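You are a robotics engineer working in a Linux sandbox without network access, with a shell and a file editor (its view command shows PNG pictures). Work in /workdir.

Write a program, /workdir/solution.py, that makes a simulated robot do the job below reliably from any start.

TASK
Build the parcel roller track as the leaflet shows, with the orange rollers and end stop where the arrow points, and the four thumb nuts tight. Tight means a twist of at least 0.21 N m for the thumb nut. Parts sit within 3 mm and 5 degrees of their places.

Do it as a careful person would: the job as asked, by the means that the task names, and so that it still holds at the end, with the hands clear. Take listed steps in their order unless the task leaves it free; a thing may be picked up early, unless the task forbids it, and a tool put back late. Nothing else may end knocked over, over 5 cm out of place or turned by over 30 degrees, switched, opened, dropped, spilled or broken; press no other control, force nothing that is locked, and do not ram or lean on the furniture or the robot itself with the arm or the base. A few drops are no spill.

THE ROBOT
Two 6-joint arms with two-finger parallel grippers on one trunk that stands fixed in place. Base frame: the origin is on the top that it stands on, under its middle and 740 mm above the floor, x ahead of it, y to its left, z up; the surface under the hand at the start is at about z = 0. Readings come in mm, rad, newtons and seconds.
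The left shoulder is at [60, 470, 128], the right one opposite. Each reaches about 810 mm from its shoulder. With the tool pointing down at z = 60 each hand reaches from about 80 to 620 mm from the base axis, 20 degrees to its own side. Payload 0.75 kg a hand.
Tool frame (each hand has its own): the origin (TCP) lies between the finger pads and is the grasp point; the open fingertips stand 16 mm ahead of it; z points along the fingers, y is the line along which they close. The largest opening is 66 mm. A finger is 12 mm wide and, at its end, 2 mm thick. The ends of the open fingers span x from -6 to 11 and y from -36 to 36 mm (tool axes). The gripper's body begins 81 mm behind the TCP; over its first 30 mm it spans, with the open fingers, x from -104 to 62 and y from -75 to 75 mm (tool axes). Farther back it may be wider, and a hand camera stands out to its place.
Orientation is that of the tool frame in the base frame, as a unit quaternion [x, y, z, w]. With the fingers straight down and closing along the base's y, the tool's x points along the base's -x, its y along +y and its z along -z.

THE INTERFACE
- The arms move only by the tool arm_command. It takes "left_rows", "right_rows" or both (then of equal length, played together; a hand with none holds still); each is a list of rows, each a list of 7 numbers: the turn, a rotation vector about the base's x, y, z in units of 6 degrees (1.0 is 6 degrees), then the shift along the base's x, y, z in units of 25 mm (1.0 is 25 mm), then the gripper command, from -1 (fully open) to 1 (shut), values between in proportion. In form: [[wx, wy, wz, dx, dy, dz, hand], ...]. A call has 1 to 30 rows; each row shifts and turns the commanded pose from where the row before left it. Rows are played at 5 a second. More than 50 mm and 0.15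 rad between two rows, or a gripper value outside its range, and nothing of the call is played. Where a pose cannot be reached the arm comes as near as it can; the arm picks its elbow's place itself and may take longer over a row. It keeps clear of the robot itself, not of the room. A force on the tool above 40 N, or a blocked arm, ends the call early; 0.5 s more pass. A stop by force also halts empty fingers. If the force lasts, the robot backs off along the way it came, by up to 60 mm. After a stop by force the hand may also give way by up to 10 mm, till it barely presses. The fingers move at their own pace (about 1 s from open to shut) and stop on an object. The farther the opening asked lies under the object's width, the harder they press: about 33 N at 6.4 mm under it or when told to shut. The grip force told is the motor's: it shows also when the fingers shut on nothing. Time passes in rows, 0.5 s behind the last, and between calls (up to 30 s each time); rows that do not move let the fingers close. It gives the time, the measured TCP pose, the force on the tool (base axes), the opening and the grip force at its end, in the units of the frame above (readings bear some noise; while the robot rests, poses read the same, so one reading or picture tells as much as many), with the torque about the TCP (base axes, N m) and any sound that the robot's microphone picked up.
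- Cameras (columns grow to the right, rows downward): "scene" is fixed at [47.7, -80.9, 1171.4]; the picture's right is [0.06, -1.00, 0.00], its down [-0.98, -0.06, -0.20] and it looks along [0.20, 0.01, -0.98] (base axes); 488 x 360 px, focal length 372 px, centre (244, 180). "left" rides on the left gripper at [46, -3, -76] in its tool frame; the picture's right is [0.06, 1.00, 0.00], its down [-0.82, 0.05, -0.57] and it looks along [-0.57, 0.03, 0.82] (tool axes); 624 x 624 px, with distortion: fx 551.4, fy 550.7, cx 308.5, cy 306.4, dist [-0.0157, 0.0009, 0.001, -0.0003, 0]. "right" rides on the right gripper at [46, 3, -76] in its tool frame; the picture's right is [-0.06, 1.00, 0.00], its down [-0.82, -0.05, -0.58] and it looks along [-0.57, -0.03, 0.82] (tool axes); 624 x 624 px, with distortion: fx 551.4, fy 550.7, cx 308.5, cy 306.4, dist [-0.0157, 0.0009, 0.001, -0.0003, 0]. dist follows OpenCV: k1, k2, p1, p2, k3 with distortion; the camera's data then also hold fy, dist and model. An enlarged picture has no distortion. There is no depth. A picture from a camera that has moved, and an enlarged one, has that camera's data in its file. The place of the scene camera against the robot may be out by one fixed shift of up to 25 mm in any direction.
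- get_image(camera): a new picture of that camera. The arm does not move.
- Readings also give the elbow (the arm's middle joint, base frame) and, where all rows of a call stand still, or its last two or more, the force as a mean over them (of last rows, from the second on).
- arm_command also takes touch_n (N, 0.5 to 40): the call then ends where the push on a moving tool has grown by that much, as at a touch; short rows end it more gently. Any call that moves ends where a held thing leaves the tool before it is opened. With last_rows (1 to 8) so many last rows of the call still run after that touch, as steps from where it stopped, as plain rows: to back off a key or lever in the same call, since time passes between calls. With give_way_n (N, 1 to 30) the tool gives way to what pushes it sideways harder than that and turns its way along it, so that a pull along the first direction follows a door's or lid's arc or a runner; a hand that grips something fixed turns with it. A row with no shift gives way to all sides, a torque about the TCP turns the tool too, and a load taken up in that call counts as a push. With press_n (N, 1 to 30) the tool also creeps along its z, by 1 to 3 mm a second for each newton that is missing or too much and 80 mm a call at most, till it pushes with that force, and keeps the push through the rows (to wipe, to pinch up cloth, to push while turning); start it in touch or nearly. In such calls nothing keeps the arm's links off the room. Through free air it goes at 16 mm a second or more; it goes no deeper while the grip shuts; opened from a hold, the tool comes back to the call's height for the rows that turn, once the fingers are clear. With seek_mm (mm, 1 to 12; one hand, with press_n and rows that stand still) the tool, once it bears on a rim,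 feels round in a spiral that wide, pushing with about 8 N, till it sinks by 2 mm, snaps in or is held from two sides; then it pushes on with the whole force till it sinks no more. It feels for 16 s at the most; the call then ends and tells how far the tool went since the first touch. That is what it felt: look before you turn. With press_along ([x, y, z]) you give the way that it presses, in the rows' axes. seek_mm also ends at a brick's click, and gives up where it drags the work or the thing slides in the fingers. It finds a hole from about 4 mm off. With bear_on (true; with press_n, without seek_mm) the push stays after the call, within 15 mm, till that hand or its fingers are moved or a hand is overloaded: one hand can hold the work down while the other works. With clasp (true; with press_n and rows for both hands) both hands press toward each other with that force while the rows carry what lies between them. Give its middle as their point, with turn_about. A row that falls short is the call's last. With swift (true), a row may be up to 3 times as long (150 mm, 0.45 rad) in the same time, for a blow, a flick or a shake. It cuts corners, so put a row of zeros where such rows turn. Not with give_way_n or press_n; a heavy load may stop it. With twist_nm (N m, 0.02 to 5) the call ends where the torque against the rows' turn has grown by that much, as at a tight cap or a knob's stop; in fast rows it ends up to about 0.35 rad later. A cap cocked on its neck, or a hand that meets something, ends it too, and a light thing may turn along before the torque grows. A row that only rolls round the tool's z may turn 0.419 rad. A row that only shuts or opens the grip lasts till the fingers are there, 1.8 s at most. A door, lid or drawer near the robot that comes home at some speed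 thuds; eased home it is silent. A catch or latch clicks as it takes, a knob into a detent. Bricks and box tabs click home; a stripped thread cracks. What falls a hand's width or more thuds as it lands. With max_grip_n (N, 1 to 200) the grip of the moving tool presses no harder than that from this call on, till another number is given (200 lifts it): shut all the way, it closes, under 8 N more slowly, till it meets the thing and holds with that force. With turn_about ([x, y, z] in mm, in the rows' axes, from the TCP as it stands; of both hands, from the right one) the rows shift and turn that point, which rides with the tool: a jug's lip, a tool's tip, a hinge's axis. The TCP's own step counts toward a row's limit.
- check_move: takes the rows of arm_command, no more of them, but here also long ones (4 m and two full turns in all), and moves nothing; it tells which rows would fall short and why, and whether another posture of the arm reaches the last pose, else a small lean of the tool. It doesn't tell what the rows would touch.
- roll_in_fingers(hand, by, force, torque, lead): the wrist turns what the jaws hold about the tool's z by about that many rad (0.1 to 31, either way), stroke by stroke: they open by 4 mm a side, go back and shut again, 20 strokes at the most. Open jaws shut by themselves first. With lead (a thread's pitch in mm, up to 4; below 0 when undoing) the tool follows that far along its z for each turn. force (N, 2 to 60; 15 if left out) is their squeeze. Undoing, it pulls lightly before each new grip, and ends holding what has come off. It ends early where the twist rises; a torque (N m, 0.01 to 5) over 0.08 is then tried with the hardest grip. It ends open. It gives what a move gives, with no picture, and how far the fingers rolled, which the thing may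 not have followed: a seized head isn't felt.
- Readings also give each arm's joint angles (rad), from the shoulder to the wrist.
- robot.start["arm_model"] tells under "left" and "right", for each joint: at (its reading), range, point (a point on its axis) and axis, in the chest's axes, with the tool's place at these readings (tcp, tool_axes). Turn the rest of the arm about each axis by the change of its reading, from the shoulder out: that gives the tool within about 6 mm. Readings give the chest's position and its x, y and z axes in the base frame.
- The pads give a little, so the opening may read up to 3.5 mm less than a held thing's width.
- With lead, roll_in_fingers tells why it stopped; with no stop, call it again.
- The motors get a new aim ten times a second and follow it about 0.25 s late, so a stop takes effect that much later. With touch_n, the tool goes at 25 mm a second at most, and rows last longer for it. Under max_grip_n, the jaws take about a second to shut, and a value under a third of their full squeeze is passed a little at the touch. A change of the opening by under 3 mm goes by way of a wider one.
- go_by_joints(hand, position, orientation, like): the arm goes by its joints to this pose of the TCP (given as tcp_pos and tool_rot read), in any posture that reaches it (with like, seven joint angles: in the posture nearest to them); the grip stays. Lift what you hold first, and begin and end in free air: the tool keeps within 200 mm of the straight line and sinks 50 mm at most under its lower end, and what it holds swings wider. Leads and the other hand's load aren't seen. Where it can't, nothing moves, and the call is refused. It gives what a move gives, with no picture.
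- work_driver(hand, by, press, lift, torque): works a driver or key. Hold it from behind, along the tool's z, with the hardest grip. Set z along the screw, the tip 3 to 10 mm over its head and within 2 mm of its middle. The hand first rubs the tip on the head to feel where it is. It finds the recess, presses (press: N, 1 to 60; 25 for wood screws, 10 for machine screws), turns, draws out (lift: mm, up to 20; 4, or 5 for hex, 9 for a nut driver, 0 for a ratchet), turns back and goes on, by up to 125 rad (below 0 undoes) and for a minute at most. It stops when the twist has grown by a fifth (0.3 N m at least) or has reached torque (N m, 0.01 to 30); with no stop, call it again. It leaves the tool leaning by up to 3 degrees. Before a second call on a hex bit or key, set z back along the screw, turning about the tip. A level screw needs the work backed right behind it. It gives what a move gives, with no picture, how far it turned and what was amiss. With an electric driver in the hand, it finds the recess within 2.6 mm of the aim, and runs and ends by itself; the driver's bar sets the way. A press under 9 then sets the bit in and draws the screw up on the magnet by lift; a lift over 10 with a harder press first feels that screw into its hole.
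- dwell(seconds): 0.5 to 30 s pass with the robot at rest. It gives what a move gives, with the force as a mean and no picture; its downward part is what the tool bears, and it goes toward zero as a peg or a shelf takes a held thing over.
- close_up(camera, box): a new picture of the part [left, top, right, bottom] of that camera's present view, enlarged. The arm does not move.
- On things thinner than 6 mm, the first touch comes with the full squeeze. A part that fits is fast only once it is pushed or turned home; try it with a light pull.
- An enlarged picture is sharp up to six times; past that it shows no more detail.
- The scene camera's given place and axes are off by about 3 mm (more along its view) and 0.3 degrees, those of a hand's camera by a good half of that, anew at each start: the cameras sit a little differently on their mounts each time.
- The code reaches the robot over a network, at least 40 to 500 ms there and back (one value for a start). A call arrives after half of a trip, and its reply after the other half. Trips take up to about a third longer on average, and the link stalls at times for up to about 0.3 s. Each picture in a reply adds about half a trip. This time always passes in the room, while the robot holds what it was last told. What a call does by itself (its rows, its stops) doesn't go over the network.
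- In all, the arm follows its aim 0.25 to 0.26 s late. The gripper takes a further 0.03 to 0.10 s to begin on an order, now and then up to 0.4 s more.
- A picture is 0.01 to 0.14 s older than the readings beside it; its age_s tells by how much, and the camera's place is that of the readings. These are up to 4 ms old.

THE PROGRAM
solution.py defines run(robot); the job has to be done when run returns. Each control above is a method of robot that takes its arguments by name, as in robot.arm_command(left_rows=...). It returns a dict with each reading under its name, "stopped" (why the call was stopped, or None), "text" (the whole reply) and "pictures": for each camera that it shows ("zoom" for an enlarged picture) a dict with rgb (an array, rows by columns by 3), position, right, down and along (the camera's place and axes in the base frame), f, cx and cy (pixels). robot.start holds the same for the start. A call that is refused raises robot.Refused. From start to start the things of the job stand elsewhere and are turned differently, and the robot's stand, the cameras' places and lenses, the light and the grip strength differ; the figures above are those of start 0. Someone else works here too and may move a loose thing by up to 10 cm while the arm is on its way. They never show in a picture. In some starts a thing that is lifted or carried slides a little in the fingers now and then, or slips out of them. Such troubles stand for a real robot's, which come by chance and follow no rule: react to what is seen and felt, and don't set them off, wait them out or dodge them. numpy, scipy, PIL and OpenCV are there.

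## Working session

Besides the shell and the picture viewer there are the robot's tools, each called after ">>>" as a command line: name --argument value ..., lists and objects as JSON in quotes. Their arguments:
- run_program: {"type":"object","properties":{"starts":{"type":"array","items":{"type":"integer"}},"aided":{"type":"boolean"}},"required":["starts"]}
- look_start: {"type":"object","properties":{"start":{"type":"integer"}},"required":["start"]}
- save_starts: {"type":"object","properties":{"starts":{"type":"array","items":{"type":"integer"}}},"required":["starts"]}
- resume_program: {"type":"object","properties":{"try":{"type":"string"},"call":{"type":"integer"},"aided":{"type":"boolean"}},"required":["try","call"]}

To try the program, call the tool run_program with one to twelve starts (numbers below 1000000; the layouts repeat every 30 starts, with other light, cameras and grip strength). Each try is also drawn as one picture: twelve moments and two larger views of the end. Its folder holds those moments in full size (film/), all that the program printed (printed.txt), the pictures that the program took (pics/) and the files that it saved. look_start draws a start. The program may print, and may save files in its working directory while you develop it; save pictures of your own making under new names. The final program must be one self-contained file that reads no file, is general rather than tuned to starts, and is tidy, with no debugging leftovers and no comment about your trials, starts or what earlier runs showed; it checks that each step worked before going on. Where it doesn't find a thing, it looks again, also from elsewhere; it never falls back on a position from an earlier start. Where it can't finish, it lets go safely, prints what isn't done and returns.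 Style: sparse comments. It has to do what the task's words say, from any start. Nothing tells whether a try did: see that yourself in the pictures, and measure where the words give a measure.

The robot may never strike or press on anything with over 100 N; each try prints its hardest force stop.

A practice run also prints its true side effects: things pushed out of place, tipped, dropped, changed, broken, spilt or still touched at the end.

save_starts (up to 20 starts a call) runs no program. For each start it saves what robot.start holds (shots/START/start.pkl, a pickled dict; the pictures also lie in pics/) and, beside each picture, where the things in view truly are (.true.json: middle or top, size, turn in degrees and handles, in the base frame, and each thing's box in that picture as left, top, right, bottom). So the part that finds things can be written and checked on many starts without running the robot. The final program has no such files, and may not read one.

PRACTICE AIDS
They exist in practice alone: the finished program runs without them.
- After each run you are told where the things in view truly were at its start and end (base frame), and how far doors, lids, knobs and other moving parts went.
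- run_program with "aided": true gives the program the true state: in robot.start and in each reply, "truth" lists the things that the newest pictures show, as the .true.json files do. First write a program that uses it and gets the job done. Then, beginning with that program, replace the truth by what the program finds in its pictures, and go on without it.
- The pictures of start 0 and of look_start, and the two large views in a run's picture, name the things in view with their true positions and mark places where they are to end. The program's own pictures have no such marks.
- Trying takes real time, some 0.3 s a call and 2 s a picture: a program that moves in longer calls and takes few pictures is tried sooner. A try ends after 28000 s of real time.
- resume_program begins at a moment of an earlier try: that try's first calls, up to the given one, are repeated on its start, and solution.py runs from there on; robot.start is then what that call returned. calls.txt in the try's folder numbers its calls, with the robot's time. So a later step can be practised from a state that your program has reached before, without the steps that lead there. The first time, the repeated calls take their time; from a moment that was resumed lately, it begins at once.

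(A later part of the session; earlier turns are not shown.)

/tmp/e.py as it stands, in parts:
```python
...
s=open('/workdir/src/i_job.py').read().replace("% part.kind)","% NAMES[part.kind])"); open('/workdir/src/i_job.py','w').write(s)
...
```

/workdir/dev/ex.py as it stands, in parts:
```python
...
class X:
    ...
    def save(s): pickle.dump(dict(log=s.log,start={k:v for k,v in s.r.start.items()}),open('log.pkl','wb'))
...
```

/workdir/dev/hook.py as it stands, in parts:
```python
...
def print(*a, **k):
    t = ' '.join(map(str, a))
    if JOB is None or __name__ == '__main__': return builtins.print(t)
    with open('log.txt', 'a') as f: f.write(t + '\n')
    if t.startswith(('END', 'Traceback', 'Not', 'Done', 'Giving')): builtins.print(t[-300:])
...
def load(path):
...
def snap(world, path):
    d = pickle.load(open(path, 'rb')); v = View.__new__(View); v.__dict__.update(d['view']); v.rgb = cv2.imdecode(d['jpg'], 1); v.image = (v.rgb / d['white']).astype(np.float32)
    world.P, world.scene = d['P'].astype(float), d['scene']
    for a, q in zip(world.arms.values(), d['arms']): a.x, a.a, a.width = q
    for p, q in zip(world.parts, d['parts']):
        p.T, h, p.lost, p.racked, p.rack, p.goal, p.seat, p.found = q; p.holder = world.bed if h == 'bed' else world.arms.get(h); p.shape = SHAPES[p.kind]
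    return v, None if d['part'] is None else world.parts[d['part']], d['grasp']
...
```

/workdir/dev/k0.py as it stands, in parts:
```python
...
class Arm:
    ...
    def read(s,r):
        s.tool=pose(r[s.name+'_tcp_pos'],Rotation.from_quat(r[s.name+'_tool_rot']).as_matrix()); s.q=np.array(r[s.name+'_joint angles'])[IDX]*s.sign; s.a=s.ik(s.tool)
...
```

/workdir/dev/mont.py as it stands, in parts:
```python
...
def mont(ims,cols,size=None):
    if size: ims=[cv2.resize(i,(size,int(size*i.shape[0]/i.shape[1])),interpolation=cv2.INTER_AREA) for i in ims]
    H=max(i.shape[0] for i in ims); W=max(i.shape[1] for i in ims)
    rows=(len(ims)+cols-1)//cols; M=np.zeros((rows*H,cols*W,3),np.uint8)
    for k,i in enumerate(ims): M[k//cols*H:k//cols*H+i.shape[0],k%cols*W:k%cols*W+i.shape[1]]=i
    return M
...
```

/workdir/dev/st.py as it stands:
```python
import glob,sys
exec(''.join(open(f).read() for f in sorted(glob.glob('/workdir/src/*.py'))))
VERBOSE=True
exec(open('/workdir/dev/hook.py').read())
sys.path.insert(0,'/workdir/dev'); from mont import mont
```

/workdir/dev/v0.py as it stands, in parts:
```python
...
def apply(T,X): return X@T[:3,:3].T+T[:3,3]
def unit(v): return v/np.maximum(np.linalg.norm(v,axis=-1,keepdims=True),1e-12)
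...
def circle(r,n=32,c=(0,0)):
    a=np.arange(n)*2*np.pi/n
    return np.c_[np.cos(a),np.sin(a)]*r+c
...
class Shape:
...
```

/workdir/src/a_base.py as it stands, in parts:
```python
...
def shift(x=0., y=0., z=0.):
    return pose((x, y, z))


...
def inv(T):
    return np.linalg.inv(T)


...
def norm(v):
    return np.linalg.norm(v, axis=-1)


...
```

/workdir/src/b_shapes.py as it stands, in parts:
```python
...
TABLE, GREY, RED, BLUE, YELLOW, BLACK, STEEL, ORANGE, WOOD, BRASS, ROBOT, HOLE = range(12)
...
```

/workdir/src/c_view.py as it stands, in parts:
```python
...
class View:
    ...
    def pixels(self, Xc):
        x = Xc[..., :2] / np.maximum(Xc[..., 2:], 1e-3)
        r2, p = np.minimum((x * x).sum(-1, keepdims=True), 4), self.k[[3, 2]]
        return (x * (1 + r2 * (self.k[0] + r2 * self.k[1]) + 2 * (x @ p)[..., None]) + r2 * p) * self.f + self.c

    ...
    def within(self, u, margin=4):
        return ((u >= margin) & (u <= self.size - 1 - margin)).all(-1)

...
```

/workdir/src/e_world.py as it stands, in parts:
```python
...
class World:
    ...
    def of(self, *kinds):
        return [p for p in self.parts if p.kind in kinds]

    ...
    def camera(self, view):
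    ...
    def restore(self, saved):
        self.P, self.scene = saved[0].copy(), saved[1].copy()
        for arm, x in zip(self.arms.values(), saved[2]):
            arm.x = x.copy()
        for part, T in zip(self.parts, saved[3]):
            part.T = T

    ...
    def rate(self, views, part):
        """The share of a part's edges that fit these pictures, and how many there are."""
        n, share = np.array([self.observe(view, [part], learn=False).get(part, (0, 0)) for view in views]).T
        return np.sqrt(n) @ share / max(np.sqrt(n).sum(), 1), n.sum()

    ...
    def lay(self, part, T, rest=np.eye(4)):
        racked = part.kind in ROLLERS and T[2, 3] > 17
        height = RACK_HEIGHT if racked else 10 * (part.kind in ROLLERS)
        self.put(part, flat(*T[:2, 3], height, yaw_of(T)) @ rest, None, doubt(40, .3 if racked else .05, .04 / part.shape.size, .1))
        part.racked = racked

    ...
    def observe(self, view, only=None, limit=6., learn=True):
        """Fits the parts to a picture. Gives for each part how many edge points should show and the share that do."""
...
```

>>> run_program --starts '[1043,1031,1133,1101,1178,1148]' --aided true

```text
start 1043: the program ran to its end; ended at 379 s after 151 calls; force stops 0; side effects: none; picture: runs/051_start1043/film.png
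truly, at the start (base frame, mm): track bed middle [191.0, 40.0, 39.0], turned -94.0 degrees; notched rail middle [381.0, 256.0, 15.0], turned 0.0 degrees; guide bar middle [427.0, 296.0, 8.0], turned 2.0 degrees; spacer middle [357.0, -108.0, 6.0], turned 82.0 degrees; notched rail middle [218.0, -203.0, 15.0], turned 1.0 degrees; guide bar middle [452.0, -267.0, 8.0], turned -6.0 degrees; spacer middle [389.0, 29.0, 6.0], turned 97.0 degrees; end stop middle [441.0, 58.0, 12.0], turned -174.0 degrees; steel roller middle [257.0, 400.0, 24.0], turned 0.0 degrees; steel roller middle [257.0, -380.0, 24.0], turned 0.0 degrees; steel roller middle [369.0, 400.0, 24.0], turned 0.0 degrees; steel roller middle [371.0, -380.0, 24.0], turned 0.0 degrees; steel roller middle [425.0, 400.0, 24.0], turned 0.0 degrees; brake roller middle [315.0, 400.0, 24.0], turned 0.0 degrees; brake roller middle [313.0, -380.0, 24.0], turned 0.0 degrees; thumb nut middle [433.0, 205.0, 8.0], turned -81.0 degrees
truly, at the end (base frame, mm): track bed middle [191.0, 40.0, 39.0], turned -94.0 degrees; notched rail middle [381.0, 256.0, 15.0], turned 0.0 degrees; guide bar middle [427.0, 296.0, 8.0], turned 2.0 degrees; spacer middle [357.0, -108.0, 6.0], turned 82.0 degrees; notched rail middle [218.0, -203.0, 15.0], turned 1.0 degrees; guide bar middle [452.0, -267.0, 8.0], turned -6.0 degrees; spacer middle [389.0, 29.0, 6.0], turned 97.0 degrees; end stop middle [441.0, 58.0, 12.0], turned -174.0 degrees; steel roller middle [257.0, 400.0, 24.0], turned 0.0 degrees; steel roller middle [257.0, -380.0, 24.0], turned 0.0 degrees; steel roller middle [369.0, 400.0, 24.0], turned 0.0 degrees; steel roller middle [371.0, -380.0, 24.0], turned 0.0 degrees; steel roller middle [425.0, 400.0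, 24.0], turned 0.0 degrees; brake roller middle [315.0, 400.0, 24.0], turned 0.0 degrees; brake roller middle [313.0, -380.0, 24.0], turned 0.0 degrees; thumb nut middle [433.0, 205.0, 8.0], turned -81.0 degrees
Not found: [] leaflet [532.  11.] scene [-4.  3.  8.]
END call 151 t 378.3 cpu 118 MB 284

start 1031: the program ran to its end; ended at 298 s after 143 calls; force stops 0; side effects: none; picture: runs/051_start1031/film.png
truly, at the start (base frame, mm): track bed middle [295.0, -4.0, 39.0], turned -86.0 degrees; notched rail middle [377.0, 253.0, 15.0], turned 0.0 degrees; guide bar middle [368.0, 292.0, 8.0], turned 0.0 degrees; spacer middle [441.0, 156.0, 6.0], turned 119.0 degrees; notched rail middle [381.0, -215.0, 15.0], turned 0.0 degrees; guide bar middle [245.0, -262.0, 8.0], turned 175.0 degrees; spacer middle [132.0, -40.0, 6.0], turned 118.0 degrees; end stop middle [488.0, -36.0, 12.0], turned 5.0 degrees; steel roller middle [257.0, 400.0, 24.0], turned 0.0 degrees; steel roller middle [369.0, 400.0, 24.0], turned 0.0 degrees; steel roller middle [371.0, -380.0, 24.0], turned 0.0 degrees; steel roller middle [425.0, 400.0, 24.0], turned 0.0 degrees; brake roller middle [315.0, 400.0, 24.0], turned 0.0 degrees; thumb nut middle [373.0, 203.0, 8.0], turned -5.0 degrees; thumb nut middle [411.0, 62.0, 8.0], turned 90.0 degrees; thumb nut middle [427.0, -150.0, 8.0], turned 85.0 degrees
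truly, at the end (base frame, mm): track bed middle [295.0, -4.0, 39.0], turned -86.0 degrees; notched rail middle [377.0, 253.0, 15.0], turned 0.0 degrees; guide bar middle [368.0, 292.0, 8.0], turned 0.0 degrees; spacer middle [441.0, 156.0, 6.0], turned 119.0 degrees; notched rail middle [381.0, -215.0, 15.0], turned 0.0 degrees; guide bar middle [245.0, -262.0, 8.0], turned 175.0 degrees; spacer middle [132.0, -40.0, 6.0], turned 118.0 degrees; end stop middle [488.0, -36.0, 12.0], turned 5.0 degrees; steel roller middle [257.0, 400.0, 24.0], turned 0.0 degrees; steel roller middle [257.0, -380.0, 24.0], turned 0.0 degrees; steel roller middle [369.0, 400.0, 24.0], turned 0.0 degrees; steel roller middle [371.0, -380.0, 24.0], turned 0.0 degrees; steel roller middle [425.0, 400.0, 24.0], turned 0.0 degrees; brake roller middle [315.0, 400.0, 24.0], turned 0.0 degrees; thumb nut middle [373.0, 203.0, 8.0], turned -5.0 degrees; thumb nut middle [411.0, 62.0, 8.0], turned 90.0 degrees
Not found: [] leaflet [535.  12.] scene [14.  2. 10.]
END call 143 t 297.6 cpu 104 MB 291

start 1133: the program ran to its end; ended at 180 s after 100 calls; force stops 0; side effects: none; picture: runs/051_start1133/film.png
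truly, at the start (base frame, mm): track bed middle [191.0, 41.0, 39.0], turned -94.0 degrees; notched rail middle [380.0, 256.0, 15.0], turned 0.0 degrees; guide bar middle [427.0, 296.0, 8.0], turned 2.0 degrees; spacer middle [357.0, -108.0, 6.0], turned 82.0 degrees; notched rail middle [218.0, -203.0, 15.0], turned 1.0 degrees; guide bar middle [452.0, -267.0, 8.0], turned -6.0 degrees; spacer middle [389.0, 30.0, 6.0], turned 97.0 degrees; end stop middle [441.0, 58.0, 12.0], turned -174.0 degrees; steel roller middle [257.0, 400.0, 24.0], turned 0.0 degrees; steel roller middle [257.0, -380.0, 24.0], turned 0.0 degrees; steel roller middle [369.0, 400.0, 24.0], turned 0.0 degrees; steel roller middle [371.0, -380.0, 24.0], turned 0.0 degrees; steel roller middle [425.0, 400.0, 24.0], turned 0.0 degrees; brake roller middle [315.0, 400.0, 24.0], turned 0.0 degrees; brake roller middle [313.0, -380.0, 24.0], turned 0.0 degrees; thumb nut middle [433.0, 205.0, 8.0], turned -81.0 degrees
truly, at the end (base frame, mm): track bed middle [191.0, 41.0, 39.0], turned -94.0 degrees; notched rail middle [380.0, 256.0, 15.0], turned 0.0 degrees; guide bar middle [427.0, 296.0, 8.0], turned 2.0 degrees; spacer middle [357.0, -108.0, 6.0], turned 82.0 degrees; notched rail middle [218.0, -203.0, 15.0], turned 1.0 degrees; guide bar middle [452.0, -267.0, 8.0], turned -6.0 degrees; end stop middle [441.0, 58.0, 12.0], turned -174.0 degrees; steel roller middle [257.0, 400.0, 24.0], turned 0.0 degrees; steel roller middle [257.0, -380.0, 24.0], turned 0.0 degrees; steel roller middle [369.0, 400.0, 24.0], turned 0.0 degrees; steel roller middle [371.0, -380.0, 24.0], turned 0.0 degrees; steel roller middle [425.0, 400.0, 24.0], turned 0.0 degrees; brake roller middle [315.0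, 400.0, 24.0], turned 0.0 degrees; brake roller middle [313.0, -380.0, 24.0], turned 0.0 degrees; thumb nut middle [433.0, 205.0, 8.0], turned -81.0 degrees; thumb nut middle [472.0, -163.0, 8.0], turned 171.0 degrees
Not found: [] leaflet [535.   6.] scene [14.  5.  7.]
END call 100 t 180.0 cpu 54 MB 275

start 1101: the program ran to its end; ended at 175 s after 91 calls; force stops 0; side effects: none; picture: runs/051_start1101/film.png
truly, at the start (base frame, mm): track bed middle [247.0, 10.0, 39.0], turned 86.0 degrees; notched rail middle [360.0, 252.0, 15.0], turned -1.0 degrees; guide bar middle [342.0, 296.0, 8.0], turned -2.0 degrees; spacer middle [430.0, 4.0, 6.0], turned 40.0 degrees; notched rail middle [365.0, -223.0, 15.0], turned -1.0 degrees; guide bar middle [361.0, -279.0, 8.0], turned 1.0 degrees; spacer middle [443.0, 82.0, 6.0], turned -62.0 degrees; end stop middle [496.0, 49.0, 12.0], turned 1.0 degrees; steel roller middle [257.0, 400.0, 24.0], turned 0.0 degrees; steel roller middle [257.0, -380.0, 24.0], turned 0.0 degrees; steel roller middle [369.0, 400.0, 24.0], turned 0.0 degrees; steel roller middle [371.0, -380.0, 24.0], turned 0.0 degrees; steel roller middle [425.0, 400.0, 24.0], turned 0.0 degrees; brake roller middle [315.0, 400.0, 24.0], turned 0.0 degrees; brake roller middle [313.0, -380.0, 24.0], turned 0.0 degrees; thumb nut middle [397.0, 146.0, 8.0], turned 25.0 degrees
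truly, at the end (base frame, mm): track bed middle [247.0, 10.0, 39.0], turned 86.0 degrees; notched rail middle [360.0, 252.0, 15.0], turned -1.0 degrees; guide bar middle [342.0, 296.0, 8.0], turned -2.0 degrees; spacer middle [430.0, 4.0, 6.0], turned 40.0 degrees; notched rail middle [365.0, -223.0, 15.0], turned -1.0 degrees; guide bar middle [361.0, -279.0, 8.0], turned 1.0 degrees; spacer middle [443.0, 82.0, 6.0], turned -62.0 degrees; end stop middle [496.0, 49.0, 12.0], turned 1.0 degrees; steel roller middle [257.0, 400.0, 24.0], turned 0.0 degrees; steel roller middle [257.0, -380.0, 24.0], turned 0.0 degrees; steel roller middle [369.0, 400.0, 24.0], turned 0.0 degrees; steel roller middle [371.0, -380.0, 24.0], turned 0.0 degrees; steel roller middle [425.0, 400.0, 24.0], turned 0.0 degrees; brake roller middle [315.0, 400.0, 24.0], turned 0.0 degrees; brake roller middle [313.0, -380.0, 24.0], turned 0.0 degrees; thumb nut middle [397.0, 146.0, 8.0], turned 25.0 degrees
Not found: [] leaflet [530.  16.] scene [-14.   9.  -2.]
END call 91 t 174.2 cpu 39 MB 274

start 1178: the program ran to its end; ended at 186 s after 105 calls; force stops 0; side effects: none; picture: runs/051_start1178/film.png
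truly, at the start (base frame, mm): track bed middle [251.0, 60.0, 39.0], turned -90.0 degrees; notched rail middle [170.0, 300.0, 15.0], turned -1.0 degrees; guide bar middle [371.0, 353.0, 8.0], turned 3.0 degrees; spacer middle [126.0, 101.0, 6.0], turned 112.0 degrees; notched rail middle [310.0, -142.0, 15.0], turned 2.0 degrees; guide bar middle [102.0, -237.0, 8.0], turned -180.0 degrees; spacer middle [125.0, 201.0, 6.0], turned -112.0 degrees; end stop middle [415.0, 148.0, 12.0], turned -175.0 degrees; steel roller middle [207.0, 450.0, 24.0], turned 0.0 degrees; steel roller middle [207.0, -330.0, 24.0], turned 0.0 degrees; steel roller middle [319.0, 450.0, 24.0], turned 0.0 degrees; steel roller middle [321.0, -330.0, 24.0], turned 0.0 degrees; steel roller middle [375.0, 450.0, 24.0], turned 0.0 degrees; brake roller middle [265.0, 450.0, 24.0], turned 0.0 degrees; brake roller middle [263.0, -330.0, 24.0], turned 0.0 degrees; thumb nut middle [436.0, -15.0, 8.0], turned 126.0 degrees
truly, at the end (base frame, mm): track bed middle [251.0, 60.0, 39.0], turned -90.0 degrees; notched rail middle [170.0, 300.0, 15.0], turned -1.0 degrees; guide bar middle [371.0, 353.0, 8.0], turned 3.0 degrees; spacer middle [126.0, 101.0, 6.0], turned 112.0 degrees; notched rail middle [310.0, -142.0, 15.0], turned 2.0 degrees; guide bar middle [102.0, -237.0, 8.0], turned -180.0 degrees; spacer middle [125.0, 201.0, 6.0], turned -112.0 degrees; end stop middle [415.0, 148.0, 12.0], turned -175.0 degrees; steel roller middle [207.0, 450.0, 24.0], turned 0.0 degrees; steel roller middle [207.0, -330.0, 24.0], turned 0.0 degrees; steel roller middle [319.0, 450.0, 24.0], turned 0.0 degrees; steel roller middle [321.0, -330.0, 24.0], turned 0.0 degrees; steel roller middle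 [375.0, 450.0, 24.0], turned 0.0 degrees; brake roller middle [265.0, 450.0, 24.0], turned 0.0 degrees; brake roller middle [263.0, -330.0, 24.0], turned 0.0 degrees; thumb nut middle [436.0, -15.0, 8.0], turned 126.0 degrees
Not found: [] leaflet [490.  58.] scene [ 9. -1. 14.]
END call 105 t 185.2 cpu 45 MB 284

start 1148: the program ran to its end; ended at 246 s after 140 calls; force stops 0; side effects: none; picture: runs/051_start1148/film.png
truly, at the start (base frame, mm): track bed middle [251.0, 60.0, 39.0], turned -90.0 degrees; notched rail middle [170.0, 300.0, 15.0], turned -1.0 degrees; guide bar middle [371.0, 353.0, 8.0], turned 3.0 degrees; spacer middle [126.0, 101.0, 6.0], turned 112.0 degrees; notched rail middle [310.0, -142.0, 15.0], turned 2.0 degrees; guide bar middle [102.0, -237.0, 8.0], turned -180.0 degrees; spacer middle [125.0, 201.0, 6.0], turned -112.0 degrees; end stop middle [415.0, 148.0, 12.0], turned -175.0 degrees; steel roller middle [207.0, 450.0, 24.0], turned 0.0 degrees; steel roller middle [207.0, -330.0, 24.0], turned 0.0 degrees; steel roller middle [319.0, 450.0, 24.0], turned 0.0 degrees; steel roller middle [321.0, -330.0, 24.0], turned 0.0 degrees; steel roller middle [375.0, 450.0, 24.0], turned 0.0 degrees; brake roller middle [265.0, 450.0, 24.0], turned 0.0 degrees; brake roller middle [263.0, -330.0, 24.0], turned 0.0 degrees; thumb nut middle [436.0, -15.0, 8.0], turned 126.0 degrees
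truly, at the end (base frame, mm): track bed middle [251.0, 60.0, 39.0], turned -90.0 degrees; notched rail middle [170.0, 300.0, 15.0], turned -1.0 degrees; guide bar middle [371.0, 353.0, 8.0], turned 3.0 degrees; spacer middle [126.0, 101.0, 6.0], turned 112.0 degrees; notched rail middle [310.0, -142.0, 15.0], turned 2.0 degrees; guide bar middle [102.0, -237.0, 8.0], turned -180.0 degrees; spacer middle [125.0, 201.0, 6.0], turned -112.0 degrees; end stop middle [415.0, 148.0, 12.0], turned -175.0 degrees; steel roller middle [207.0, 450.0, 24.0], turned 0.0 degrees; steel roller middle [207.0, -330.0, 24.0], turned 0.0 degrees; steel roller middle [319.0, 450.0, 24.0], turned 0.0 degrees; steel roller middle [321.0, -330.0, 24.0], turned 0.0 degrees; steel roller middle [375.0, 450.0, 24.0], turned 0.0 degrees; brake roller middle [265.0, 450.0, 24.0], turned 0.0 degrees; brake roller middle [263.0, -330.0, 24.0], turned 0.0 degrees; thumb nut middle [436.0, -15.0, 8.0], turned 126.0 degrees
Not found: ['nut'] leaflet [490.  64.] scene [ 7. -0. 12.]
END call 140 t 245.7 cpu 42 MB 264
```

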